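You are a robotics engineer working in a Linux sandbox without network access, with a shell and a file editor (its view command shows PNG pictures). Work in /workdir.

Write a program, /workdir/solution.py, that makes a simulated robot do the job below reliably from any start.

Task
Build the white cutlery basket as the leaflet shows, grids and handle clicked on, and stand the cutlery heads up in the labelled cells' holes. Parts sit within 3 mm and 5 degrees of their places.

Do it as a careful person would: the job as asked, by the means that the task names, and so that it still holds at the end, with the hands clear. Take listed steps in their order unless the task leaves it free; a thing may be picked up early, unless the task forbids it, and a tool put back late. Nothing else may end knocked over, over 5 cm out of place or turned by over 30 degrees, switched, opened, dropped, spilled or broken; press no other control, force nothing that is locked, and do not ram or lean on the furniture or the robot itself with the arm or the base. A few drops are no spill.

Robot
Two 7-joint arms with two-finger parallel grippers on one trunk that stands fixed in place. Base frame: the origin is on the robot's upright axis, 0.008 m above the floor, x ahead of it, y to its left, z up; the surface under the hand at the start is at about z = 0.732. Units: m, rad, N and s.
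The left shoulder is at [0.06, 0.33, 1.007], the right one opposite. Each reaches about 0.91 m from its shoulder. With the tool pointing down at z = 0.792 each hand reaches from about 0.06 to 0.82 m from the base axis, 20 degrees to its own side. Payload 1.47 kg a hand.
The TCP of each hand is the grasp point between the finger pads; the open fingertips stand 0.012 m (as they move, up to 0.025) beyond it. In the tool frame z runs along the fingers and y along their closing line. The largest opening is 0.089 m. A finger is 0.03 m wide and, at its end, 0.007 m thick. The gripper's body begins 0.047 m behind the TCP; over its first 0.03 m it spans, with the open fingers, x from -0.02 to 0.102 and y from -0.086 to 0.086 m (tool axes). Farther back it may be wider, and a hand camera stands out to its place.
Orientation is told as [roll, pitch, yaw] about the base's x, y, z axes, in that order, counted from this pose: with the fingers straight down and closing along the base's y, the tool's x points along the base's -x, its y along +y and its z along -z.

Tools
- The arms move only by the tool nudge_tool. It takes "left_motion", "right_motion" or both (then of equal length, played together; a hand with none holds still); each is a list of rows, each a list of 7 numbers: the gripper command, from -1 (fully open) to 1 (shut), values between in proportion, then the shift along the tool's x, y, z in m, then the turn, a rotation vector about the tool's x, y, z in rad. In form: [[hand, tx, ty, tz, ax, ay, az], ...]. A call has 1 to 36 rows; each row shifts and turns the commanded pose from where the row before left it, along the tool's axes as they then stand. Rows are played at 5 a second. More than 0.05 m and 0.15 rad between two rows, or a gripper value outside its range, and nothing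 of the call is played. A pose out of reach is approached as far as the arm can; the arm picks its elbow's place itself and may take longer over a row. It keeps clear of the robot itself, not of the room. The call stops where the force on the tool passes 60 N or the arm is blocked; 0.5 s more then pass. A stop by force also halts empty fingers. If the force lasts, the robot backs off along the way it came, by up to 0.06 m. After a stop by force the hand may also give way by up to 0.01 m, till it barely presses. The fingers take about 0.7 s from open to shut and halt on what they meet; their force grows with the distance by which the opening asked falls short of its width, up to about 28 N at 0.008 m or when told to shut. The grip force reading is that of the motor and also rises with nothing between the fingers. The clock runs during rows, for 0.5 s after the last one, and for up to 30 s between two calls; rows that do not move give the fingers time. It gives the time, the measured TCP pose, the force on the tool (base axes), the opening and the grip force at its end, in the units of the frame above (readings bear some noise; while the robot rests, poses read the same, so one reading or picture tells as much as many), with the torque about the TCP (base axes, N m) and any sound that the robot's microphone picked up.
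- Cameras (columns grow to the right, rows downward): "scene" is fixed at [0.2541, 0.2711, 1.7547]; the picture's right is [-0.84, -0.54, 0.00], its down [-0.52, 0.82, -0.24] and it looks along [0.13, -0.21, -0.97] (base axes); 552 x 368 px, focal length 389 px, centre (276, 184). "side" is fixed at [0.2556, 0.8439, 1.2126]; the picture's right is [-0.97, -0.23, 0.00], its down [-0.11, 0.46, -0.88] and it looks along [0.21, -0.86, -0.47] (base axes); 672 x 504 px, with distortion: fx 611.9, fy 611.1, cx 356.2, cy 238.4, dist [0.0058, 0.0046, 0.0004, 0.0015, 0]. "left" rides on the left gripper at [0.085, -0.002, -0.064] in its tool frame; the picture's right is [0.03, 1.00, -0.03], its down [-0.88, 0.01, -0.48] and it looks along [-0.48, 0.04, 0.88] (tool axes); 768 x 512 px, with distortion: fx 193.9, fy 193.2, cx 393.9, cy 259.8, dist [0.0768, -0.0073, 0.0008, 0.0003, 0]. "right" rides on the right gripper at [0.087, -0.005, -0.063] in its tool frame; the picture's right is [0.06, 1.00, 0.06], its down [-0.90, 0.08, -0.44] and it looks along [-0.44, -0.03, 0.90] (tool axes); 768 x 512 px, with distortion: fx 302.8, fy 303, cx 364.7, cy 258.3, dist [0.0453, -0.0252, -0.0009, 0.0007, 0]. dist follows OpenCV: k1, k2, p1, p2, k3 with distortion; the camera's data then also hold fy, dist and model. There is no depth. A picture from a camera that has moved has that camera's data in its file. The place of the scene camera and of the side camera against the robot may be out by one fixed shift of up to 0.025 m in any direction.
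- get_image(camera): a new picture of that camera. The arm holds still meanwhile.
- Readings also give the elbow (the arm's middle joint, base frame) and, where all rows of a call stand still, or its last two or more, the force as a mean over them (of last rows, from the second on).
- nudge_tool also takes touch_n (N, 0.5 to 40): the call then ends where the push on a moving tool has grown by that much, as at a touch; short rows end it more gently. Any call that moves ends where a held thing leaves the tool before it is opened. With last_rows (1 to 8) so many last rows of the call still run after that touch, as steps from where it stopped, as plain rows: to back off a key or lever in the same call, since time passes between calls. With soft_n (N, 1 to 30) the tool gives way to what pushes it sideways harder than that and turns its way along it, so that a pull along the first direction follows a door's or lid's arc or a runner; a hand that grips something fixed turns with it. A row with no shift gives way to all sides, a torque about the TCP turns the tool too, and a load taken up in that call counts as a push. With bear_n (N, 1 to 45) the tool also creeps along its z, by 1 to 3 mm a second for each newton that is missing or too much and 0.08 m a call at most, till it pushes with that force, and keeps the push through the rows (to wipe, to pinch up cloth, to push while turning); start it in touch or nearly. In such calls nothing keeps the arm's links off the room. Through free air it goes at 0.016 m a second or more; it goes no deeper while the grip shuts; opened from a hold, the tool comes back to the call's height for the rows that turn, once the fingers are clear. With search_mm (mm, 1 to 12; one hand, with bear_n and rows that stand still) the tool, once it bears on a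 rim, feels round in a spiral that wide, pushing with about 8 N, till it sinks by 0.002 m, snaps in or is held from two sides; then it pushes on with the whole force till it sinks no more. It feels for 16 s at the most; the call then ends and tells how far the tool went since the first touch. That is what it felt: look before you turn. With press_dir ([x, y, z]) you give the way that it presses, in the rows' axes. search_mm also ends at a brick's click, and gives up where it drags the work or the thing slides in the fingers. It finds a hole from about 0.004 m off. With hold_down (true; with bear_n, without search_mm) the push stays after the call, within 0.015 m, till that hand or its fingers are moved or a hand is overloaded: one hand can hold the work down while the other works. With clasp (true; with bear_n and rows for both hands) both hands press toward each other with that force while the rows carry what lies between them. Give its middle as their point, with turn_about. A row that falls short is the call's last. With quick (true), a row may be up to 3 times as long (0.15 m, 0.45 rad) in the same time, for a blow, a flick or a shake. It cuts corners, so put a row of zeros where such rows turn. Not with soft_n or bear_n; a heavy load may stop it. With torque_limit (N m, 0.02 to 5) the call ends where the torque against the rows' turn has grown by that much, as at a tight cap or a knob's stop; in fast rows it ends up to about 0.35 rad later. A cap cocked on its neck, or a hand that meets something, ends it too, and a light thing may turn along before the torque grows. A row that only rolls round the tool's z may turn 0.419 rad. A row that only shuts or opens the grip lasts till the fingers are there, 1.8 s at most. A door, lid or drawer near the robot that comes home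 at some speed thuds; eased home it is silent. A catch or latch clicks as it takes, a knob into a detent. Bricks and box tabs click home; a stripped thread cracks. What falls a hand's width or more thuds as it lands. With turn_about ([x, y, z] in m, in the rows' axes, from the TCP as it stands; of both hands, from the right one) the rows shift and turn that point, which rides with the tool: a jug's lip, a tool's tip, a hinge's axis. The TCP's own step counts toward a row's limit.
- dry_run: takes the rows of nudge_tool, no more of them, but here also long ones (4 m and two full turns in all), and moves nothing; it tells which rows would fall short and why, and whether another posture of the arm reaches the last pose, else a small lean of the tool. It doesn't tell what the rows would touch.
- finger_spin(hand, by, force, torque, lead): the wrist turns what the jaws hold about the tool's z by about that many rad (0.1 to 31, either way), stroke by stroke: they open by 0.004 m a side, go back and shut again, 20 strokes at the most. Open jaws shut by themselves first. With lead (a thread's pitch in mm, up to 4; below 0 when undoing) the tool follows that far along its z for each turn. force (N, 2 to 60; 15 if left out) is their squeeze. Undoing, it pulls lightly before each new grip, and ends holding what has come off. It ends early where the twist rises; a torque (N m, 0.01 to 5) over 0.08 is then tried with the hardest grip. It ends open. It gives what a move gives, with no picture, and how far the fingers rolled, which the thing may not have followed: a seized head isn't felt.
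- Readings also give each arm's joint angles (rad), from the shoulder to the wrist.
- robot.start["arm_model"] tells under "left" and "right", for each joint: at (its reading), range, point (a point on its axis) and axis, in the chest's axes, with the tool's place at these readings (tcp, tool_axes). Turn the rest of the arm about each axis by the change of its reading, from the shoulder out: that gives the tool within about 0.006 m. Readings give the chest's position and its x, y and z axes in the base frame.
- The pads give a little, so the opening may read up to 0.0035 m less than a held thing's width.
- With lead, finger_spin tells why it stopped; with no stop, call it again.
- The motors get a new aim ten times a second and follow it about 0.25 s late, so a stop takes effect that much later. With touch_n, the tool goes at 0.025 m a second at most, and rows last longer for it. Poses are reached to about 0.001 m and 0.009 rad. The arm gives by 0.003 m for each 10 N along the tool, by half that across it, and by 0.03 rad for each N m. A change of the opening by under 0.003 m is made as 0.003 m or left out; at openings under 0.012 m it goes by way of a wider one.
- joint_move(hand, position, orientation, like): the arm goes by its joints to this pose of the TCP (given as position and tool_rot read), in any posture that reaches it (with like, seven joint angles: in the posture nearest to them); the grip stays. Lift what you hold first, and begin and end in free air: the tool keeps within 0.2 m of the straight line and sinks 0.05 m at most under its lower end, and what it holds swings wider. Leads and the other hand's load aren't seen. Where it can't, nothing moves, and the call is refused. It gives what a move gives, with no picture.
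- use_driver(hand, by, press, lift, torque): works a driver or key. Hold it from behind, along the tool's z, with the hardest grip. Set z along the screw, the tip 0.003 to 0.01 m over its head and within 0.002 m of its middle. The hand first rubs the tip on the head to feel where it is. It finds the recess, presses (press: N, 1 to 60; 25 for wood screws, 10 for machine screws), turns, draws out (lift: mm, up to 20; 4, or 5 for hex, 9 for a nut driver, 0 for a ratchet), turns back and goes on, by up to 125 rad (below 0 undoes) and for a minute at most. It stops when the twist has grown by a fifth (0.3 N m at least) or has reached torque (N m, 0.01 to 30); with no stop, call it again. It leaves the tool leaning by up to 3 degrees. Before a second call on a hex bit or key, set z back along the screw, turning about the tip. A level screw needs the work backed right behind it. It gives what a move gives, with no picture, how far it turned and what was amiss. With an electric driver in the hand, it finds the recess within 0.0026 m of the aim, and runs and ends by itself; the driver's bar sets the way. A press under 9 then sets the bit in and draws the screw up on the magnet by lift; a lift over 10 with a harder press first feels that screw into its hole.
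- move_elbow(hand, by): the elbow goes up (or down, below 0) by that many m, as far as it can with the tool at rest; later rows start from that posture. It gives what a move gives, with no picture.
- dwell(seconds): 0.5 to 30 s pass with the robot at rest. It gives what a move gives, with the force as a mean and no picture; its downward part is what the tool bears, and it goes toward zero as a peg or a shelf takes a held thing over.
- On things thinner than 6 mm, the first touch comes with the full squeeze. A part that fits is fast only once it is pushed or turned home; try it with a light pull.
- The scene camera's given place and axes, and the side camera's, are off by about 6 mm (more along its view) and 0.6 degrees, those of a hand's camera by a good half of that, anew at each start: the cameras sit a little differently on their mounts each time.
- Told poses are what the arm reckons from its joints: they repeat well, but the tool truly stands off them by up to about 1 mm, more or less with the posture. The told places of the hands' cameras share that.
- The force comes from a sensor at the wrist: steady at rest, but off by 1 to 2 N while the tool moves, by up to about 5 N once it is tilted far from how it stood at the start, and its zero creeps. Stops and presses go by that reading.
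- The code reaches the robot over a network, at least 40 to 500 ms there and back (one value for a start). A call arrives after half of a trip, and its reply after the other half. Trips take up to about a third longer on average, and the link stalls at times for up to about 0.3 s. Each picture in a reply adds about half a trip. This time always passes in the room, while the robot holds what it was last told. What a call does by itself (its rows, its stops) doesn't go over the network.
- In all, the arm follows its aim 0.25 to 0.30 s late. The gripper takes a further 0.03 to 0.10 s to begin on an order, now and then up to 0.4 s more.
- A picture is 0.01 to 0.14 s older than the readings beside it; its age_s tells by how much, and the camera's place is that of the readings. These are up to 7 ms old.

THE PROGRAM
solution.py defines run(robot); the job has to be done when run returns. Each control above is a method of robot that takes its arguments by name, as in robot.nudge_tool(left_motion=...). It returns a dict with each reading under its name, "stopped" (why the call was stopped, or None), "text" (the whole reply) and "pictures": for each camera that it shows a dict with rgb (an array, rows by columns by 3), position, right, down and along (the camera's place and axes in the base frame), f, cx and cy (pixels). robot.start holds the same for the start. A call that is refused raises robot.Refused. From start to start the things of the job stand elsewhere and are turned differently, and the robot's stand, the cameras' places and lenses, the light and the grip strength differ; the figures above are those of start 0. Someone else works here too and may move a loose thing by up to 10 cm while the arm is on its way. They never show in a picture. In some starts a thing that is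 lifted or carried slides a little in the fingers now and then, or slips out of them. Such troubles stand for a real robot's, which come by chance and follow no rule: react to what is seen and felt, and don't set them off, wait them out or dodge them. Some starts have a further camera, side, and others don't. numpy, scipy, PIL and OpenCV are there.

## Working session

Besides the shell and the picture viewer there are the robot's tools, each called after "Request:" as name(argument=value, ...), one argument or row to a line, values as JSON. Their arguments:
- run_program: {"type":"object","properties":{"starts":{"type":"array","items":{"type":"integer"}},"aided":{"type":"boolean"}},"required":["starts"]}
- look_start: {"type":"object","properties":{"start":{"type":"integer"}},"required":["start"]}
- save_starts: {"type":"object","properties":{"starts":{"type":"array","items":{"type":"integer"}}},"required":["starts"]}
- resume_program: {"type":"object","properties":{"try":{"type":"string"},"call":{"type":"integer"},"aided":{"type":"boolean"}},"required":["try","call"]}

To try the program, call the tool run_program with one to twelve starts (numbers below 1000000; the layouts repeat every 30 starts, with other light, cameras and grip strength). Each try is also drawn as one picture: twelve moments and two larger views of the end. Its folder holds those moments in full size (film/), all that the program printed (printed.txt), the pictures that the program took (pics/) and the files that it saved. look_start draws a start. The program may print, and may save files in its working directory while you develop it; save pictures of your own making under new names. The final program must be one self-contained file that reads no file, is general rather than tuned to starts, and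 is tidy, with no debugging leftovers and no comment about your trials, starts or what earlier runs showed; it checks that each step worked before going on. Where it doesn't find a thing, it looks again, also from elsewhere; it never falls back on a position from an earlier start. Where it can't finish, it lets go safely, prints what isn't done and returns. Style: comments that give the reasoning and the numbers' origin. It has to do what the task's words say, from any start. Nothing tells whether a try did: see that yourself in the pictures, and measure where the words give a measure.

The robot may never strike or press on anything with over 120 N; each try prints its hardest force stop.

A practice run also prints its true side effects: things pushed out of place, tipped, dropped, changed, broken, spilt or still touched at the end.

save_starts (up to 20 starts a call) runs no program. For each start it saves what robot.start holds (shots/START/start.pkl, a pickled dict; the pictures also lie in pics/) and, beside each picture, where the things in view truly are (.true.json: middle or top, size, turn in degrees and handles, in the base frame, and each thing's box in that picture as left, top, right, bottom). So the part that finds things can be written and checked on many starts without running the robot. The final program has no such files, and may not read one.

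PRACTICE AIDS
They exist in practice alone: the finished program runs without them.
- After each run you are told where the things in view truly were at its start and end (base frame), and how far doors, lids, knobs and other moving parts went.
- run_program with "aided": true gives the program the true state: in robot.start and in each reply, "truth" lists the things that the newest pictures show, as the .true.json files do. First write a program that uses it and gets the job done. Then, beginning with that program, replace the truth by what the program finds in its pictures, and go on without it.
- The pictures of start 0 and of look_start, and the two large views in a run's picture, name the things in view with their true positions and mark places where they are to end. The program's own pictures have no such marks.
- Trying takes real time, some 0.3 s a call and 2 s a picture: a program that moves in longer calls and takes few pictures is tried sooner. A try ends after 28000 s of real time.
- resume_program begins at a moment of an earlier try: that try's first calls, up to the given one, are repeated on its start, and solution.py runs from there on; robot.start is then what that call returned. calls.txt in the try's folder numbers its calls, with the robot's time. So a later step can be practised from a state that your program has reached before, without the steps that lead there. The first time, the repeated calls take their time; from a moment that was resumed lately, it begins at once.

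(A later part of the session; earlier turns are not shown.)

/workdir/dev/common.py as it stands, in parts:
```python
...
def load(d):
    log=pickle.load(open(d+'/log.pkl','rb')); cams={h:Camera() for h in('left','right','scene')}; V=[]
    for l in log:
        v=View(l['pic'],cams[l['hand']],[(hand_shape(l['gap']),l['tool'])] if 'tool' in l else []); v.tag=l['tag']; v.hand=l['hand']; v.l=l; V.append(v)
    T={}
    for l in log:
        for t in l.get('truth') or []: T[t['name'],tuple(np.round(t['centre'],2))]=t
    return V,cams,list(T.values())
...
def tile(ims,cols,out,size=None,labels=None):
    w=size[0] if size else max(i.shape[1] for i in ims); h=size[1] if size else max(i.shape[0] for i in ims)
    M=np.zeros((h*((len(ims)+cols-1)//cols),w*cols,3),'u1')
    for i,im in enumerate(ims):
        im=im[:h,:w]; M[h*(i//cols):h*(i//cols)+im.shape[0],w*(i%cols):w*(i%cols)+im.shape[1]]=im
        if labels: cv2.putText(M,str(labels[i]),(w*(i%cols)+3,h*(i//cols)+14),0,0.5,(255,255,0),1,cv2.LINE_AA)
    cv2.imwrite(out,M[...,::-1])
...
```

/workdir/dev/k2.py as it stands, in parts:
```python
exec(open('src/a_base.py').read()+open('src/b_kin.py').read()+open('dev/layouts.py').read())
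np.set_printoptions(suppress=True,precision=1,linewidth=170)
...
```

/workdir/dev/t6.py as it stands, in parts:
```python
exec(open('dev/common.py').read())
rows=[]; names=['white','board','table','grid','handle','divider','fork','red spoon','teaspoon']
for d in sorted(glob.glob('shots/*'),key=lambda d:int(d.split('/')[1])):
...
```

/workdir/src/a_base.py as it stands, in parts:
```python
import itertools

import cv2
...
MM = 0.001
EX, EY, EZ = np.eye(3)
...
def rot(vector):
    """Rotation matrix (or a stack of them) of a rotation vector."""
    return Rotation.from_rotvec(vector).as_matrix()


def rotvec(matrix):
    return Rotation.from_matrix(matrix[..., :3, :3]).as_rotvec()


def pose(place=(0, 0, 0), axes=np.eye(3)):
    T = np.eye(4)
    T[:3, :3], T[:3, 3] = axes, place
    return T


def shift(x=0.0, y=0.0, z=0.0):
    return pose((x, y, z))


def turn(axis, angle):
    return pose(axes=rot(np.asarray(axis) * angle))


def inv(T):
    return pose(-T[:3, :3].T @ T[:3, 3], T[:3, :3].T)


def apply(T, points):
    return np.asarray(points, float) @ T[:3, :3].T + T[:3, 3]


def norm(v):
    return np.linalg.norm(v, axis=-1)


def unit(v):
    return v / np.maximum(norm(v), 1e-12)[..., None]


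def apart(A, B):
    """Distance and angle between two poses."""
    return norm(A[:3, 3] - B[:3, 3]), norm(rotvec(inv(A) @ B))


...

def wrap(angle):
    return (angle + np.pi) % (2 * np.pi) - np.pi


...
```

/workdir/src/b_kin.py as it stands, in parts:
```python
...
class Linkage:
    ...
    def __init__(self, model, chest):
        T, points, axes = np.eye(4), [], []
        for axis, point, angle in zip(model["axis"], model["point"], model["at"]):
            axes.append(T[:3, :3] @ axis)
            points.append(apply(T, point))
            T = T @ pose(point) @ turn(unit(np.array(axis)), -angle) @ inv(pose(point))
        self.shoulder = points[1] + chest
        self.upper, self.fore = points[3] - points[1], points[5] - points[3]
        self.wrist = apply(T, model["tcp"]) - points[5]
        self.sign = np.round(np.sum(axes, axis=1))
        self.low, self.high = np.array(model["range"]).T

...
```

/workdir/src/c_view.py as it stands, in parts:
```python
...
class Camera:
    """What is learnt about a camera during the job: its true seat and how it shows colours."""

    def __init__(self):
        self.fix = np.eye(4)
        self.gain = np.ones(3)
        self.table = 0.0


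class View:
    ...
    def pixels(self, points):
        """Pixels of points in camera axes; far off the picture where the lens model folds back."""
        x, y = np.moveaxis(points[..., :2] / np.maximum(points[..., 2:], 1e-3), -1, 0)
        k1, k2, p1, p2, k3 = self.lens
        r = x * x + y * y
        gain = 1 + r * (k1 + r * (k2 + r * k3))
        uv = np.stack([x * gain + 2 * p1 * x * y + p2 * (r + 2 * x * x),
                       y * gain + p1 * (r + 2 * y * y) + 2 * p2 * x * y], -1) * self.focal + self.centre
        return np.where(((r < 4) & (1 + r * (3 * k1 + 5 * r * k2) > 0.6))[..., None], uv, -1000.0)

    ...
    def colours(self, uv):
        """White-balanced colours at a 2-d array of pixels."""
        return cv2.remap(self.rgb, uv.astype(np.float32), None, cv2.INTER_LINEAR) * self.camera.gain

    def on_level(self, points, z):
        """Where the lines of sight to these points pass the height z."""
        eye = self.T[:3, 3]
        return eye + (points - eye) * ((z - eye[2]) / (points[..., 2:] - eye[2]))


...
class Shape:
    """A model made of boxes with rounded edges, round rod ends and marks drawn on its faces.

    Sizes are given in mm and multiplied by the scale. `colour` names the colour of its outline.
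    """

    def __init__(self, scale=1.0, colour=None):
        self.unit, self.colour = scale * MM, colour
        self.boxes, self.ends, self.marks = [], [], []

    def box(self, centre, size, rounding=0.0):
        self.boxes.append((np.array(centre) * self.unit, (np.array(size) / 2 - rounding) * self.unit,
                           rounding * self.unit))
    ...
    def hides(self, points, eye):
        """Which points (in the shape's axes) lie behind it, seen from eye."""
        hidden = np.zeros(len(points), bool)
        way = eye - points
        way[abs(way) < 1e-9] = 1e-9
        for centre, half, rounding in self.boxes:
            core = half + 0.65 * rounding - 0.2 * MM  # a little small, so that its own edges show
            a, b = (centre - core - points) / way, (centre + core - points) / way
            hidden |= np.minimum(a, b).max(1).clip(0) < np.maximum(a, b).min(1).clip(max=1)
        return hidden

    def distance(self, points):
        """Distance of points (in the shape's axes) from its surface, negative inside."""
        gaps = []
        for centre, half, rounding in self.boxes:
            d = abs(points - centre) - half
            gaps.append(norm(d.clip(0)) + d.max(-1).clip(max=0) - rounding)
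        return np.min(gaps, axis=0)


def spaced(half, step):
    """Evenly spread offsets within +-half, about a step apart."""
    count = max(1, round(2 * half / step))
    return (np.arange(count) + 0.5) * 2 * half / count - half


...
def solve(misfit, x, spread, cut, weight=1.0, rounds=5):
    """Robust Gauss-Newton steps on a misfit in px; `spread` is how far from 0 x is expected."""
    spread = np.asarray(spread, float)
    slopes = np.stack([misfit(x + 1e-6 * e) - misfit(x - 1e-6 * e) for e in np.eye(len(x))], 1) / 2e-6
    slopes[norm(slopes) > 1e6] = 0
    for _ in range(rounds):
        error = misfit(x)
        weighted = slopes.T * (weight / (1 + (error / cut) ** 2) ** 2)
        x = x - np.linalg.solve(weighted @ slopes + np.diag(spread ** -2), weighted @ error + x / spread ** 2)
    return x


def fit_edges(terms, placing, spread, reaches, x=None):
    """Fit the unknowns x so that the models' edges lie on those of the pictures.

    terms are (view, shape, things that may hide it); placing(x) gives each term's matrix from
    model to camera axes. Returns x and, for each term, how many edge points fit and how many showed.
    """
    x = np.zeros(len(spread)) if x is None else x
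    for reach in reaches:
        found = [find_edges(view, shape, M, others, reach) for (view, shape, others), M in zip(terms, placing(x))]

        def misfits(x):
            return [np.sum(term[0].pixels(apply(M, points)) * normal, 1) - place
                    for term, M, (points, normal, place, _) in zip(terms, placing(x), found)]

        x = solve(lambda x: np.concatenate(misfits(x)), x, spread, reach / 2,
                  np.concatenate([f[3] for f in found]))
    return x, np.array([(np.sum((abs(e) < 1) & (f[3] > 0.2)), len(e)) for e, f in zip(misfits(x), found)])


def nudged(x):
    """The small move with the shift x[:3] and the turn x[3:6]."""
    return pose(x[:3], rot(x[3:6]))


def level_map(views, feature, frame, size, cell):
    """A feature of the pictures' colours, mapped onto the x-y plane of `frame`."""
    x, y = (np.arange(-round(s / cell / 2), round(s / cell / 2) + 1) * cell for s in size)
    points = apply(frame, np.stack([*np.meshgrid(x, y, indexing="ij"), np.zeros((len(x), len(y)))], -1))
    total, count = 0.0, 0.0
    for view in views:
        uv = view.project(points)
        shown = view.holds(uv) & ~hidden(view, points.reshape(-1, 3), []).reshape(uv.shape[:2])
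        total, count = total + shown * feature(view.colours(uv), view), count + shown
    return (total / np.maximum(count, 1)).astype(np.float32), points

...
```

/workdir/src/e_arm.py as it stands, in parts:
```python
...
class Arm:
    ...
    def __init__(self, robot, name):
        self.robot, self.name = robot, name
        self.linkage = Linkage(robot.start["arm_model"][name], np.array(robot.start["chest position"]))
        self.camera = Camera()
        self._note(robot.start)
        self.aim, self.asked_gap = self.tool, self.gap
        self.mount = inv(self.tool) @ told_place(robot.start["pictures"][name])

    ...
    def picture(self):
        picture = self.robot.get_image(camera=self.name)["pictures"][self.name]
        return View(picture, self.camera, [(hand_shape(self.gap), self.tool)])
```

View /workdir/v/a.png

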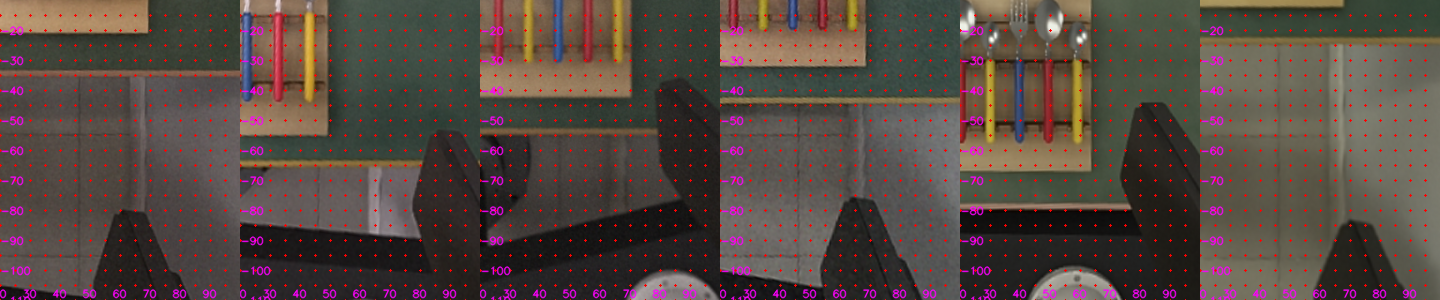

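```bash
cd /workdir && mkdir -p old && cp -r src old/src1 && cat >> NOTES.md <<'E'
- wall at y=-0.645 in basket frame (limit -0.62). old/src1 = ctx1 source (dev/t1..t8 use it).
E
python - <<'E'
s=open('src/a_base.py').read()
s=s.replace("import itertools\n","import collections\nimport functools\nimport itertools\nimport warnings\n")
s=s.replace('''def wrap(angle):''','''def nudged(x):
    """The small move with the shift x[:3] and the turn x[3:6]."""
    return pose(x[:3], rot(x[3:6]))


def about(point, T):
    """The move T, with its turn made about this point."""
    return pose(point) @ T @ pose(-np.asarray(point))


def ramp(value, zero, one):
    return np.clip((value - zero) / (one - zero), 0, 1)


def wrap(angle):''')
open('src/a_base.py','w').write(s)
s=open('src/b_kin.py').read()
s=s.replace("T = T @ pose(point) @ turn(unit(np.array(axis)), -angle) @ inv(pose(point))","T = T @ about(point, turn(unit(np.array(axis)), -angle))")
open('src/b_kin.py','w').write(s)
E
rm src/c_view.py src/d_shapes.py; mv src/e_arm.py src/g_arm.py
cat > src/c_shapes.py <<'E'


# ----------------------------------------------------------------------------------------------
# Models of the kit and the hand
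# ----------------------------------------------------------------------------------------------

# What an edge looks like, going outward across it.
OUTLINE, BRIGHT_INSIDE, DARK_INSIDE, ANY_STEP = 0, 1, -1, 2


def spaced(half, step):
    """Evenly spread offsets within +-half, about a step apart."""
    count = max(1, round(2 * half / step))
    return (np.arange(count) + 0.5) * 2 * half / count - half


class Shape:
    """A model made of boxes with rounded edges, round rod ends and marks drawn on its faces.

    Sizes are given in mm and multiplied by the scale. `colour` names the colour within its outline.
    """

    def __init__(self, scale=1.0, colour=None):
        self.unit, self.colour = scale * MM, colour
        self.boxes, self.ends, self.marks = [], [], []

    def box(self, centre, size, rounding=0.0):
        self.boxes.append((np.array(centre) * self.unit, (np.array(size) / 2 - rounding) * self.unit,
                           rounding * self.unit))
        return self

    def _ellipse(self, centre, size):
        a, b = np.diag(size)[np.flatnonzero(size)] / 2
        angle = spaced(np.pi, 0.3)[:, None]
        radial, along = a * np.cos(angle) + b * np.sin(angle), b * np.cos(angle) - a * np.sin(angle)
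        return (centre + radial) * self.unit, unit(along), unit(radial)

    def end(self, centre, diameter, facing):
        self.ends.append((*self._ellipse(centre, (diameter, diameter, 0)), facing))
        return self

    def oval(self, centre, size, facing, look):
        """An ellipse on a face; its size is 0 along `facing`."""
        self.marks.append((*self._ellipse(centre, size), facing, look))

    def frame(self, centre, size, facing, look):
        """A rectangle on a face; its size is 0 along `facing`."""
        for a, b in itertools.permutations(np.flatnonzero(size)):
            for side in (-1, 1) if size[a] > 6 else ():
                along, out = np.eye(3)[a], side * np.eye(3)[b]
                points = centre + out * size[b] / 2 + np.outer(spaced(size[a] / 2 - 1, 3), along)
                self.marks.append((points * self.unit, along + 0 * points, out + 0 * points, facing, look))

    def edges(self, eye):
        """Rows of (point, tangent, outward, look) for the edges that face the eye."""
        rows = [np.zeros((0, 10))]
        for centre, half, rounding in self.boxes if self.colour else ():
            for a, s, t in itertools.product(np.flatnonzero(half > MM), (-1, 1), (-1, 1)):
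                along, corner = np.eye(3)[a], np.roll([0, s, t], a)
                out = unit(np.cross(along, eye - centre - corner * half))
                out = out * np.sign(out @ corner)
                if np.all(out * corner >= 0):
                    points = centre + corner * half + rounding * out + np.outer(spaced(half[a], 2.5 * MM), along)
                    rows.append(np.hstack([points, np.tile([*along, *out, OUTLINE], (len(points), 1))]))
        for points, along, out, facing in self.ends:
            rim = ((eye - points) @ facing > 0) != (np.sum((eye - points) * out, 1) > 0)
            rows.append(np.column_stack([points, along, unit(out + facing), np.full(len(points), OUTLINE)])[rim])
        for points, along, out, facing, look in self.marks:
            faced = unit(eye - points) @ facing > 0.25
            rows.append(np.column_stack([points, along, out, np.full(len(points), look)])[faced])
        return np.vstack(rows)

    def hides(self, points, eye):
        """Which points (in the shape's axes) lie behind it, seen from eye."""
        behind = np.zeros(len(points), bool)
        way = (points - eye).T
        steep = 1 / np.where(abs(way) < 1e-9, 1e-9, way)
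        for centre, half, rounding in self.boxes:
            core = half + 0.65 * rounding - 0.2 * MM  # a little small, so that its own edges show
            a, b = ((centre + side * core - eye)[:, None] * steep for side in (-1, 1))
            behind |= np.minimum(a, b).max(0).clip(0) < np.maximum(a, b).min(0).clip(max=1)
        return behind

    def distance(self, points):
        """Distance of points (in the shape's axes) from its surface, negative inside."""
        gaps = []
        for centre, half, rounding in self.boxes:
            x, y, z = (abs(points[..., i] - centre[i]) - half[i] for i in range(3))
            outside = np.sqrt(x.clip(0) ** 2 + y.clip(0) ** 2 + z.clip(0) ** 2)
            gaps.append(outside + np.maximum(np.maximum(x, y), z).clip(max=0) - rounding)
        return np.min(gaps, axis=0)

    @functools.cached_property
    def skin(self):
        """Points along the boxes' edges, 6 mm apart: closer than a finger is thick."""
        points = []
        for (centre, half, rounding), a, s, t in itertools.product(self.boxes, range(3), (-1, 1), (-1, 1)):
            length = half[a] + rounding
            steps = np.linspace(-length, length, int(length / 0.003) + 2)
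            points.append(centre + np.roll([0, s, t], a) * (half + 0.8 * rounding) + np.outer(steps, np.eye(3)[a]))
        return np.vstack(points)


def fingertip(gap):
    """How far the fingertips stand beyond the TCP; they swing on an arc (found by touching a top)."""
    return 0.0244 - 2.35 * (gap - 0.018) ** 2


@functools.lru_cache(maxsize=64)
def hand_shape(gap, margin=0.0, with_camera=True):
    """The gripper in tool axes, as measured in pictures from the other hand; margin in mm."""
    shape, tip, half = Shape(), fingertip(gap) / MM, gap / MM / 2

    def block(*spans):
        shape.box(np.mean(spans, axis=1), np.ptp(spans, axis=1) + 2 * margin)

    for side in (-1, 1):
        block((-15, 15), side * np.array([half, half + 6.5]), (tip - 15, tip))
        block((-15, 15), side * np.array([half, half + 12.5]), (tip - 42, tip - 15))
        block((-15, 15), side * np.array([half - 2, half + 24]), (tip - 60, tip - 42))
        block((-15, 15), side * np.array([half / 2, 55 + 0.74 * half]), (-85, tip - 54))
    block((-30, 30), (-51, 51), (-80, -37))
    block((-58, 38), (-50, 50), (-150, -78))
    block((-45, 45), (-55, 55), (-290, -150))
    if with_camera:
        block((72, 112), (-15, 15), (-100, -60))
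        block((38, 80), (-8, 8), (-125, -90))
    return shape


# The kit's drawing sizes in mm. One common factor, measured on the basket, scales all of them.
# The basket's axes: origin under its middle, y along it, x toward the side with the sockets.
RIM = np.array([51.6, 255.2, 81.2])
WALL, FLOOR = 3.0, 3.7
SLOT_Y, CELL_Y, HOLE_Y = 42.3, 84.5, 20.6
SOCKET = np.array([32.8, 42.6, 73.2])
HANDLE_SEAT = 45.8
PLUG, GRID_TOP = 6.1, 17.3
ROD = 104.5
BOARD, BOARD_X = np.array([305.8, 745.5, 11.6]), -38.0


def basket_shape(scale):
    shape = Shape(scale)
    width, length, height = RIM
    shape.frame((0, 0, height), (width, length, 0), EZ, BRIGHT_INSIDE)
    shape.frame((0, 0, height), (width - 2 * WALL, length - 2 * WALL, 0), EZ, DARK_INSIDE)
    for side in (-1, 1):
        shape.box((side * (width - WALL) / 2, 0, height / 2), (WALL, length, height))
        shape.box((0, side * (length - WALL) / 2, height / 2), (width, WALL, height))
        shape.box(SOCKET * [1, side, 1] - [0, 0, 16], (15, 15, 32))
        shape.oval(SOCKET * [1, side, 1], (15, 15, 0), EZ, BRIGHT_INSIDE)
    return shape


def board_shape(scale):
    """The board's wooden holders, in the basket's axes."""
    shape = Shape(scale)
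    for side in (-1, 1):
        shape.box((0, side * 129.5, 9), (76, 35, 18))
        shape.box((67, 271.5 + side * SOCKET[1], 10.5), (20, 20, 21))
    for y in (170.5, 184.5, 212.5, 226.5):
        shape.box((-37.5, y, 7.5), (49, 7, 15))
    for x in (-129, -51, -4):
        shape.box((x, -258, 7), (8, 220, 14))
    return shape


Grip = collections.namedtuple("Grip", "T width cost")


class Kind:
    """One sort of part. Its axes are the basket's when it is fitted; its origin goes in first.

    `mouth` is how far over its seat it first meets the basket, below `guided` the basket guides
    it, and `play` is how far off it may come (all given in mm).
    """

    def __init__(self, name, shape, middle, mouth, guided, play, snaps=False, head=None):
        self.name, self.shape, self.snaps, self.head = name, shape, snaps, head
        self.middle = EZ * middle * shape.unit
        self.mouth, self.guided, self.play = mouth * shape.unit, guided * shape.unit, play * MM
        self.twins = [np.eye(4), turn(EZ, np.pi)]
        self.grips = []

    def pinch(self, point, past, closing, approach, width, cost):
        """Allow a grip whose fingertips end `past` mm beyond the point, with the camera either side."""
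        width = width * self.shape.unit
        place = np.array(point) * self.shape.unit + approach * (past * MM - fingertip(width))
        for y in (closing, -closing):
            self.grips.append(Grip(pose(place, np.column_stack([np.cross(y, approach), y, approach])), width, cost))


# Upright grips are best; leaning ones reach farther. The pads stay flat on the part either way.
LEANS = np.radians([0, 12, -12, 24, -24, 36, -36, 48, -48, 58, -58, 68, -68])


def divider_kind(scale):
    kind = Kind("divider", Shape(scale, "grey").box((0, 0, 38.2), (45, 4, 76.4)), 38.2, RIM[2] - FLOOR, 63, 1.1)
    kind.twins += [T @ about(kind.middle, turn(EY, np.pi)) for T in kind.twins]
    for lean in LEANS:
        kind.pinch((0, 0, 76.4 - 9), 9 * np.cos(2 * lean).clip(0.4), EY, rot(EY * lean) @ -EZ, 4, abs(lean))
    for side in (-1, 1):  # lying flat, it is taken by its edges
        kind.pinch((0, 0, 76.4 - 12), 1.3, EX, side * EY, 45, 2)
    return kind


def grid_kind(scale):
    shape = Shape(scale, "teal").box((0, 0, (PLUG + GRID_TOP) / 2), (51.6, 83.5, GRID_TOP - PLUG))
    shape.box((0, 0, PLUG / 2), (45, 78, PLUG))
    for side in (-1, 1):
        shape.oval((0, side * HOLE_Y, GRID_TOP), (14.5, 14.5, 0), EZ, DARK_INSIDE)
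        shape.oval((0, side * HOLE_Y, 0), (14.5, 14.5, 0), -EZ, DARK_INSIDE)
    kind = Kind("grid", shape, (PLUG + GRID_TOP) / 2, PLUG, 3.2, 0.7, snaps=True)
    for lean, y in itertools.product(LEANS, (0, 12, -12, 24, -24)):
        # The plate is as wide as the rim, so the fingers' lowest corner ends 1.5 mm over its underside.
        tips = (0, y + 15 * np.sin(lean) * np.cos(lean), PLUG + 1.5 + 15 * abs(np.sin(lean)) / scale)
        kind.pinch(tips, 0, EX, rot(EX * lean) @ -EZ, 51.6, 1.5 * abs(lean) + abs(y) / 40)
    return kind


def handle_kind(scale):
    shape = Shape(scale, "teal").box((0, 0, 89.4), (11.4, 98, 18), 3.5)
    kind = Kind("handle", shape, 89.4, RIM[2] - PLUG + GRID_TOP - HANDLE_SEAT, 21, 1.8, snaps=True)
    for y in (-SOCKET[1], SOCKET[1]):
        shape.box((0, y, 44), (7.2, 7.2, 88), 3.6).end((0, y, 0), 4.5, -EZ)
        for lean in np.radians([50, -50, 70, -70, 90, -90]):  # by a leg, if it lies flat or far off
            kind.pinch((0, y, 60), 4 + 15 * np.cos(lean), EY, rot(EY * lean) @ -EZ, 7.2, 3)
    for lean in LEANS:
        kind.pinch((0, 0, 89.4), 11, EX, rot(EX * lean) @ -EZ, 11.4, abs(lean))
    return kind


def cutlery_kind(scale, name, colour, neck, head_width, head_length):
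    shape = Shape(scale, colour).box((0, 0, ROD / 2), (11.2, 11.2, ROD), 5.6)
    shape.end((0, 0, 0), 7, -EZ).end((0, 0, ROD), 7, EZ)
    head, middle = Shape(scale), ROD + neck + head_length / 2
    head.box((0, 0, ROD + neck / 2), (2, 5.5, neck)).box((0, 0, middle), (4, head_width, head_length))
    for facing in (EX, -EX):
        head.frame(facing + EZ * (ROD + neck / 2), (0, 5.5, neck), facing, ANY_STEP)
        mark = head.frame if name == "fork" else head.oval
        mark(2 * facing + EZ * middle, (0, head_width, head_length), facing, ANY_STEP)
    top = RIM[2] - PLUG + GRID_TOP - FLOOR
    kind = Kind(name, shape, ROD / 2, top, top - 12, 2.0, head=head)
    # At 68 mm the fingers just clear the rack's upper rail, which leaves the shortest fall.
    for z, past, lean, roll in itertools.product((68, 50), (9, 4.5), (0, 0.12, -0.12, 0.24, -0.24),
                                                 (0, 0.2, -0.2, 0.4, -0.4, 0.7, -0.7)):
        for axes in (rot(EZ * roll), rot(EZ * (roll + np.pi))):
            kind.pinch((0, 0, z), past, axes @ EY, axes @ rot(EY * lean) @ EX, 11.2,
                       (68 - z) / 12 + (9 - past) / 5 + abs(lean) + abs(roll))
    return kind


def kit(scale):
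    return [divider_kind(scale), grid_kind(scale), handle_kind(scale),
            cutlery_kind(scale, "fork", "blue", 30, 22, 50), cutlery_kind(scale, "spoon", "red", 23.5, 34.4, 53),
            cutlery_kind(scale, "teaspoon", "yellow", 11, 23.9, 36)]
E
cat > src/d_view.py <<'E'


# ----------------------------------------------------------------------------------------------
# Pictures and model fitting
# ----------------------------------------------------------------------------------------------

class Camera:
    """What is learnt about a camera during the job: its true seat and how it shows colours."""

    def __init__(self):
        self.fix = np.eye(4)
        self.gain = np.ones(3, np.float32)
        self.wood = self.table = None


def told_place(picture):
    axes = np.column_stack([picture["right"], picture["down"], picture["along"]])
    return pose(picture["position"], rot(rotvec(axes)))


class View:
    """One picture; `blinds` are the (shape, pose) pairs of the hands as they stood in it."""

    def __init__(self, picture, camera, blinds=()):
        self.rgb = np.asarray(picture["rgb"], np.float32)
        self.camera, self.blinds = camera, list(blinds)
        self.told = told_place(picture)
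        self.focal = np.array([picture["f"], picture.get("fy", picture["f"])], np.float32)
        self.centre = np.array([picture["cx"], picture["cy"]], np.float32) - 0.5
        self.lens = [float(k) for k in picture.get("dist", np.zeros(5))]

    @property
    def T(self):
        return self.told @ self.camera.fix

    def pixels(self, points):
        """Pixels of points in camera axes; far off the picture where the lens model folds back."""
        x, y = (points[..., i] / np.maximum(points[..., 2], 1e-3) for i in (0, 1))
        k1, k2, p1, p2, k3 = self.lens
        r = x * x + y * y
        gain = 1 + r * (k1 + r * (k2 + r * k3))
        uv = np.stack([x * gain + 2 * p1 * x * y + p2 * (r + 2 * x * x),
                       y * gain + p1 * (r + 2 * y * y) + 2 * p2 * x * y], -1) * self.focal + self.centre
        uv[(r > 4) | (1 + r * (3 * k1 + 5 * r * k2) < 0.6)] = -1000
        return uv

    def project(self, points):
        return self.pixels(apply(inv(self.T), points))

    def holds(self, uv, border=2):
        height, width = self.rgb.shape[:2]
        return (abs(uv[..., 0] - width / 2) < width / 2 - border) & (abs(uv[..., 1] - height / 2) < height / 2 - border)

    def shows(self, points, bodies=()):
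        """Which points are in the picture and behind neither a hand nor these (shape, pose) pairs."""
        shown = self.holds(self.project(points))
        for shape, T in [*bodies, *self.blinds]:
            shown[shown] = ~shape.hides(apply(inv(T), points[shown]), apply(inv(T), self.T[:3, 3]))
        return shown

    def colours(self, uv):
        """White-balanced colours at a 2-d array of pixels."""
        return cv2.remap(self.rgb, uv.astype(np.float32), None, cv2.INTER_LINEAR) * self.camera.gain

    def on_level(self, points, z):
        """Where the lines of sight to these points pass the height z."""
        eye = self.T[:3, 3]
        return eye + (points - eye) * ((z - eye[2]) / (points[..., 2:] - eye[2]))


def sample(views, points, bodies=()):
    """The colours of these points in all the pictures that show them."""
    return np.vstack([view.colours(view.project(points)[None])[0][view.shows(points, bodies)] for view in views])


def likeness(rgb, colour, camera):
    """How much a 2-d array of white-balanced colours looks like the named one, from 0 to 1.

    The table is greenish and the wood yellowish, so teal, yellow and grey are judged against them.
    """
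    def excess(c, a, b):
        return (c[..., a] - c[..., b]) / (c.max(-1) + 10)

    def coolness(c):  # weighted by brightness, so that glare and shade leave it about the same
        return excess(c, 2, 0) * np.sqrt(c.max(-1) / camera.wood.max())

    def hue_near(degrees, spread):
        return ramp(abs((hue - degrees + 180) % 360 - 180), spread + 6, spread - 2)

    hue, saturation, value = cv2.split(cv2.cvtColor(rgb.astype(np.float32), cv2.COLOR_RGB2HSV))
    warmth, wood = excess(rgb, 0, 2), excess(camera.wood, 0, 2)
    if colour == "grey":
        return (ramp(warmth, 0.75 * wood, 0.35 * wood) * ramp(excess(rgb, 1, 0) / excess(camera.table, 1, 0), 0.75, 0.35)
                * ramp(saturation, 0.4, 0.25) * ramp(value / camera.wood.max(), 0.95, 0.7))
    if colour == "teal":
        return hue_near(187, 23) * ramp(coolness(rgb) - max(coolness(camera.table), 0.05), 0.04, 0.12)
    if colour == "yellow":
        return hue_near(52, 14) * ramp(warmth - wood, 0.08, 0.2)
    return hue_near({"blue": 226, "red": 352}[colour], 20) * ramp(saturation, 0.2, 0.38) * ramp(value, 20, 40)


Edges = collections.namedtuple("Edges", "points normals places weights reach")


def find_edges(view, shape, seen_as, others, reach):
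    """Look up to `reach` mm across each visible model edge for the picture's edge.

    seen_as takes model points into camera axes. Returns the model points, the edges' normals in
    the picture, where along these they were found, how clearly (0 to 1) and the reach in px.
    """
    eye = np.linalg.inv(seen_as)[:3, 3]
    rows = shape.edges(eye)
    rows = rows[~shape.hides(rows[:, :3], eye)]
    rows = rows[view.shows(apply(view.T @ seen_as, rows[:, :3]), others)]
    if len(rows):
        points = apply(seen_as, rows[:, :3])
        reach = np.clip(round(reach * MM * view.focal[0] / np.median(points[:, 2])), 2, 25)
        rows = rows[view.holds(view.pixels(points), reach + 3)]
    if not len(rows):
        return Edges(np.zeros((0, 3)), np.zeros((0, 2)), np.zeros(0), np.zeros(0), np.zeros(0))
    uv, ahead, outside = (view.pixels(apply(seen_as, rows[:, :3] + 0.1 * MM * d))
                          for d in (0, rows[:, 3:6], rows[:, 6:9]))
    along, look = unit(ahead - uv), rows[:, 9:]
    normals = along[:, ::-1] * [1, -1]
    normals *= np.sign(np.sum(normals * (outside - uv), 1, keepdims=True))
    offsets = np.arange(-reach - 1.5, reach + 1.6, 0.5)
    line = uv[:, None] + offsets[:, None] * normals[:, None]
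    profile = sum(view.colours(line + side * along[:, None]) for side in (-1, 0, 1)) / 3
    slope = profile[:, 2:-4] - profile[:, 4:-2]
    # Blue counts most in brightness: there the white rim differs most from the wood.
    strength = np.where(abs(look) == 1, look * (slope @ [0.3, 0.6, 0.8]), norm(slope))
    score = strength.clip(0)
    if shape.colour:
        like = likeness(profile, shape.colour, view.camera)
        score = np.where(look == OUTLINE, score * like[:, :-6] * (1 - 0.7 * like[:, 6:]), score)
    peak = (strength[:, 1:-1] >= strength[:, :-2]) & (strength[:, 1:-1] > strength[:, 2:])
    score, offsets = score[:, 1:-1] * peak, offsets[4:-4]
    best, row = np.argmax(np.sqrt(score) * np.exp(-(offsets / reach) ** 2), 1), np.arange(len(rows))
    before, top, after = (strength[row, best + i] for i in range(3))
    found = offsets[best] + np.clip(0.25 * (before - after) / np.minimum(before - 2 * top + after, -1e-6), -0.3, 0.3)
    # Grain makes steps of up to 3 grey levels a pixel; from 10 on an edge is certain.
    return Edges(rows[:, :3], normals, np.sum(normals * uv, 1) + found, ramp(score[row, best], 3, 10),
                 np.full(len(rows), reach))


def solve(misfit, x, spread, cut, weight=1.0):
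    """Robust Gauss-Newton steps on a misfit in px; `spread` is how far from 0 x is expected."""
    spread, here = np.asarray(spread, float), misfit(x)
    slopes = np.stack([misfit(x + 1e-6 * e) - here for e in np.eye(len(x))], 1) / 1e-6
    slopes[norm(slopes) > 1e6] = 0
    for _ in range(5):
        error = misfit(x)
        weighted = slopes.T * (weight / (1 + (error / cut) ** 2) ** 2)
        x = x - np.linalg.solve(weighted @ slopes + np.diag(spread ** -2), weighted @ error + x / spread ** 2)
    return x


def fit_edges(terms, placing, spread, reaches, x=None):
    """Fit the unknowns x so that the models' edges lie on those of the pictures.

    terms are (view, shape, things that may hide it); placing(x) gives each term's matrix from
    model to camera axes. Returns x and, for each term, how many edge points fit and how many showed.
    """
    def misfits(x):
        return [np.sum(term[0].pixels(apply(M, edges.points)) * edges.normals, 1) - edges.places
                for term, M, edges in zip(terms, placing(x), found)]

    x = np.zeros(len(spread)) if x is None else x
    for reach in reaches:
        found = [find_edges(view, shape, M, others, reach) for (view, shape, others), M in zip(terms, placing(x))]
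        x = solve(lambda x: np.concatenate(misfits(x)), x, spread, np.concatenate([e.reach for e in found]) / 2,
                  np.concatenate([e.weights for e in found]))
    return x, np.array([(np.sum((abs(error) < edges.reach / 2) & (edges.weights > 0.2)), len(error))
                        for error, edges in zip(misfits(x), found)])


def share(counts):
    """The share of edge points that fit; a few points alone prove little."""
    fitting, showing = np.reshape(counts, (-1, 2)).sum(0)
    return fitting / (showing + 5)


def fit_pose(shape, T, views, others, reaches, spread, pivot=(0, 0, 0)):
    """Fit one shape's pose; `spread` gives the expected shift and turn in its own axes."""
    seen_as = [inv(view.T) @ T for view in views]

    def placing(x):
        move = about(pivot, nudged(x))
        return [M @ move for M in seen_as]

    x, counts = fit_edges([(view, shape, others) for view in views], placing, spread, reaches)
    return T @ about(pivot, nudged(x)), counts
E
cat > src/e_basket.py <<'E'


# ----------------------------------------------------------------------------------------------
# Finding the board and the basket, and calibrating the hand cameras on the basket's rim
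# ----------------------------------------------------------------------------------------------

RIM_CORNERS = np.array([(x * (RIM[0] - WALL) / 2, y * (RIM[1] - WALL) / 2, RIM[2])
                        for x in (-1, 1) for y in (-1, 1)]) * MM


def level_map(views, feature, frame, size, cell):
    """A feature of the pictures' colours, mapped onto the x-y plane of `frame`."""
    x, y = (spaced(s / 2, cell) for s in size)
    points = apply(frame, np.stack([*np.meshgrid(x, y, indexing="ij"), np.zeros((len(x), len(y)))], -1))
    total, count = 0.0, 0.0
    for view in views:
        shown = view.shows(points.reshape(-1, 3)).reshape(points.shape[:2])
        total, count = total + shown * feature(view.colours(view.project(points))), count + shown
    return (total / np.maximum(count, 1)).astype(np.float32), points.reshape(-1, 3)


def match_pattern(image, pattern, half, cell, angle):
    """Score and cell at which a rectangular pattern, turned by angle, best fits a level map.

    pattern(x, y) is positive where the feature should be high and negative where it should be low.
    """
    c, s = np.cos(angle), np.sin(angle)
    cells = np.ceil(abs(np.array([[c, s], [s, c]])) @ half / cell)
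    x, y = np.meshgrid(*(np.arange(-n, n + 1) * cell for n in cells), indexing="ij")
    u, v = abs(c * x + s * y), abs(c * y - s * x)
    kernel = pattern(u, v) * ((u < half[0]) & (v < half[1]))
    kernel = kernel.clip(0) / kernel.clip(0).sum() - kernel.clip(max=0) / kernel.clip(max=0).sum()
    score = cv2.filter2D(image, -1, kernel.astype(np.float32), borderType=cv2.BORDER_REPLICATE)
    return score.max(), score.argmax()


def find_board(views, z):
    """The wooden rectangle on the green table: a score from 0 to 1, and the basket's rough pose."""
    def wooden(c):
        return ramp(c[..., 0] - c[..., 2], 0, 40) * (c[..., 0] > 0.9 * c[..., 1])

    def board(x, y):
        return np.where((x < half[0]) & (y < half[1]), 1.0, -1.0)

    cell, half = 0.005, BOARD[:2] * MM / 2
    image, points = level_map(views, wooden, shift(0.55, 0, z), (1.0, 1.5), cell)
    (score, place), angle = max((match_pattern(image, board, half + 0.04, cell, a), a)
                                for a in np.radians(np.arange(-45, 46)))
    return score, pose(points[place], rot(EZ * angle)) @ shift(-BOARD_X * MM)


def rim_corners(view, guess):
    """Pixels of the corners of the thin white rim, which is sought within a few cm of the guess."""
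    def match(size, angle):
        def rim(x, y):  # the short ends count thrice, or they would not fix its length
            off = abs(np.maximum(x - half[0], y - half[1]))
            return np.clip(1.5 - off / MM, -1, 1) * (off < 0.0045) * np.where(y > half[1] - 0.006, 3, 1)

        half = size * RIM_CORNERS[-1, :2]
        return match_pattern(image, rim, half + 0.005, MM, angle), size, angle

    image, points = level_map([view], lambda c: c.min(-1), guess @ shift(z=RIM[2] * MM), (0.15, 0.38), MM)
    (_, place), size, angle = max(match(size, angle) for size in np.arange(0.86, 1.15, 0.012)
                                  for angle in np.radians(np.arange(-4, 4.1, 0.8)))
    return view.project(apply(pose(points[place], guess[:3, :3] @ rot(EZ * angle)), RIM_CORNERS * [size, size, 0]))


def calibrate(close, far, guess):
    """The basket's pose and scale, and the worst camera's share of rim edges that fit.

    It also corrects the cameras' seats, which are told to about 3 mm and 0.005 rad. Close pictures
    show the whole rim and start the fit; far ones tell the scale from a camera's depth.
    """
    def basket(x):
        return guess @ pose(x[:3], rot(EZ * x[3]))

    def placing(x):
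        scaled = basket(x) @ np.diag([1 + x[4]] * 3 + [1])
        fixes = {camera: nudged(x[5 + 6 * i:]) for i, camera in enumerate(cameras)}
        return [inv(pose(off) @ view.told @ fixes[view.camera]) @ scaled
                for view, off in zip(views, x[-3 * len(views):].reshape(-1, 3))]

    def corner_misfit(x):
        return np.ravel([view.pixels(apply(M, RIM_CORNERS)) - uv for view, M, uv in zip(close, placing(x), corners)])

    views, corners = close + far, [rim_corners(view, guess) for view in close]
    cameras = list(dict.fromkeys(view.camera for view in views))
    # Each picture may also sit a little off, as the tool does from one posture to the next.
    spread = [0.05, 0.05, 0.05, 0.1, 0.05] + ([0.003] * 3 + [0.005] * 3) * len(cameras) + [0.0001] * 3 * len(views)
    x, shape = np.zeros(len(spread)), basket_shape(1.0)
    for cut in (100, 20, 5):
        x = solve(corner_misfit, x, spread, cut)
    x, counts = fit_edges([(view, shape, []) for view in views], placing, spread, (3, 3, 2, 1.5, 1.5), x)
    for i, camera in enumerate(cameras):
        camera.fix = nudged(x[5 + 6 * i:])
    return basket(x), 1 + x[4], min(share(counts[[v.camera is camera for v in views]]) for camera in cameras)
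E
cat > src/f_scene.py <<'E'


# ----------------------------------------------------------------------------------------------
# The scene: where the basket and the parts are
# ----------------------------------------------------------------------------------------------

# The right pose of a part puts 0.7 or more of its edge points on edges, a wrong one under 0.5.
FOUND = 0.6


class Part:
    def __init__(self, kind, T):
        self.kind, self.T, self.seated = kind, T, False

    @property
    def middle(self):
        return apply(self.T, self.kind.middle)

    def bodies(self, T=None):
        return [(shape, self.T if T is None else T) for shape in (self.kind.shape, self.kind.head) if shape]


def lattice(*axes):
    return np.stack(np.meshgrid(*axes, indexing="ij"), -1).reshape(-1, len(axes))


class Hull:
    """Cells of space, each with the share of the pictures that show a given colour there."""

    CELL = 0.003

    def __init__(self, views, frame, size):
        self.views, self.frame = views, frame
        self.cells = tuple(int(s / self.CELL) for s in size)
        self.points = apply(frame, lattice(*map(np.arange, self.cells)) * self.CELL)
        self.pixels = []
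        for view in views:
            uv = view.pixels(apply(inv(view.T), self.points).astype(np.float32)).round().astype(np.int32)
            self.pixels.append(np.where(view.holds(uv), uv[:, 1] * view.rgb.shape[1] + uv[:, 0], -1))
        self.filled = None

    def fill(self, colour, bodies):
        likes = [np.append(likeness(cv2.GaussianBlur(view.rgb, (0, 0), 0.7) * view.camera.gain, colour, view.camera), 0)
                 for view in self.views]
        # Only cells that have the colour in some pictures are worth the test of what hides them.
        votes = sum(like[pixels] for like, pixels in zip(likes, self.pixels))
        cells = np.flatnonzero(votes > np.maximum(1.2, 0.25 * sum(pixels >= 0 for pixels in self.pixels)))
        shown = [view.shows(self.points[cells], bodies) for view in self.views]
        self.filled = np.zeros(len(votes), np.float32)
        self.filled[cells] = sum(like[pixels[cells]] * s for like, pixels, s in zip(likes, self.pixels, shown))
        self.filled[cells] /= np.maximum(sum(shown), 2.5)

    def at(self, points):
        index = np.moveaxis(apply(inv(self.frame), points) / self.CELL + 0.5, -1, 0).astype(int)
        return self.filled[np.ravel_multi_index(index, self.cells, mode="clip")]

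    def guesses(self, kind, count=12):
        """Distinct poses in which the part lies within the colour and its surroundings do not.

        Most trial poses rest on a face; the rest are tilted anyhow, as a part that fell may be.
        """
        def score(places, axes):
            values = self.at(places[:, None] + probes @ axes.transpose(0, 2, 1))
            return values[:, :len(inside)].mean(1) - 0.6 * values[:, len(inside):].mean(1)

        def best_apart(places, axes, scores, distance, count):
            chosen = []
            for i in np.argsort(-scores)[:2000]:
                if len(chosen) < count and all(norm(places[chosen] - places[i]) + 0.03 * (
                        1 - abs(np.sum(axes[chosen] * axes[i], 1))).sum(1) ** 0.5 > distance):
                    chosen.append(i)
            return places[chosen], axes[chosen], scores[chosen]

        random, seeds = np.random.default_rng(0), self.points[self.filled > 0.5]
        if len(seeds) < 20:
            return []
        boxes = kind.shape.boxes
        inside = np.vstack([c + (h + 0.4 * r - MM) * random.uniform(-1, 1, (60 // len(boxes), 3)) for c, h, r in boxes])
        outside = random.choice(inside, 4000) + random.normal(0, 0.012, (4000, 3))
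        outside = outside[abs(kind.shape.distance(outside) - 0.009) < 0.003][:50]
        probes = np.vstack([inside, outside]) - kind.middle
        axes = rot(random.uniform(0, 2 * np.pi, (24000, 1)) * EZ) @ np.tile(
            Rotation.create_group("O").as_matrix(), (1000, 1, 1))
        axes[:6000] = Rotation.from_quat(random.normal(size=(6000, 4))).as_matrix()
        places = random.choice(seeds, len(axes))
        places, axes, scores = best_apart(places, axes, score(places, axes), 0.015, 4 * count)
        for size in np.geomspace(1, 0.2, 150):
            tried = (places + random.normal(0, 0.003 * size, places.shape),
                     rot(random.normal(0, 0.1 * size, places.shape)) @ axes)
            tried += (score(*tried),)
            better = tried[2] > scores
            places[better], axes[better], scores[better] = (values[better] for values in tried)
        return [pose(place, axes) @ pose(-kind.middle)
                for place, axes, score in zip(*best_apart(places, axes, scores, 0.01, count)) if score > 0.25]


class Scene:
    def __init__(self, basket, scale):
        self.basket, self.unit = basket, scale * MM
        self.shape, self.holders, self.kinds = basket_shape(scale), board_shape(scale), kit(scale)
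        self.parts = []

    def point(self, points):
        """Points given in drawing mm and the basket's axes."""
        return apply(self.basket, np.array(points) * self.unit)

    def bodies(self, *without):
        return [(self.shape, self.basket), (self.holders, self.basket),
                *(body for part in self.parts if part not in without for body in part.bodies())]

    def move_basket(self, T):
        for part in self.parts:
            if part.seated:
                part.T = T @ inv(self.basket) @ part.T
        self.basket = T

    def learn_colours(self, views):
        """White is taken from the shaded inside of the basket's top band, which never glares."""
        band = self.point(lattice((-22.5, 22.5), range(-115, 116, 5), (74, 77)))
        board = self.point(lattice(range(-180, 100, 14), range(-360, 361, 14), [0]))
        table = self.point(lattice(range(-180, 100, 14), (-440, -410, 410, 440), [-BOARD[2]]))
        for camera in {view.camera for view in views}:
            own = [view for view in views if view.camera is camera]
            white = np.median(sample(own, band, self.bodies()), axis=0)
            camera.gain *= white.mean() / white
            camera.wood, camera.table = (np.median(sample(own, p, self.bodies()), axis=0) for p in (board, table))

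    def read_labels(self, views):
        """Each kind of cutlery's cell (y in drawing mm): its label has the colour of its handle."""
        def shown(kind, y):
            label = self.point(lattice([-RIM[0] / 2], np.arange(y - 25, y + 25), range(69, 78, 2)))
            return sum(likeness(view.colours(view.project(label)[None]), kind.shape.colour, view.camera)[0]
                       @ view.shows(label, self.bodies()) for view in views)

        cutlery = [kind for kind in self.kinds if kind.head]
        scores = {(kind, y): shown(kind, y) for kind in cutlery for y in (CELL_Y, 0, -CELL_Y)}
        return max((list(zip(cutlery, cells)) for cells in itertools.permutations((CELL_Y, 0, -CELL_Y))),
                   key=lambda pairs: sum(scores[pair] for pair in pairs))

    def fit_head(self, kind, T, views, others, rolls):
        """Roll a piece of cutlery about its round handle till its head's outline fits."""
        fits = [fit_pose(kind.head, T @ turn(EZ, roll), views, others, (3, 1.5, 1),
                         (0.002, 0.0005, 0.001, 0.002, 0.002, 0.3), EZ * ROD * self.unit) for roll in rolls]
        head, counts = max(fits, key=lambda fit: fit[1][:, 0].sum() * share(fit[1]))
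        across = T[:3, :3].T @ head[:3, 0]
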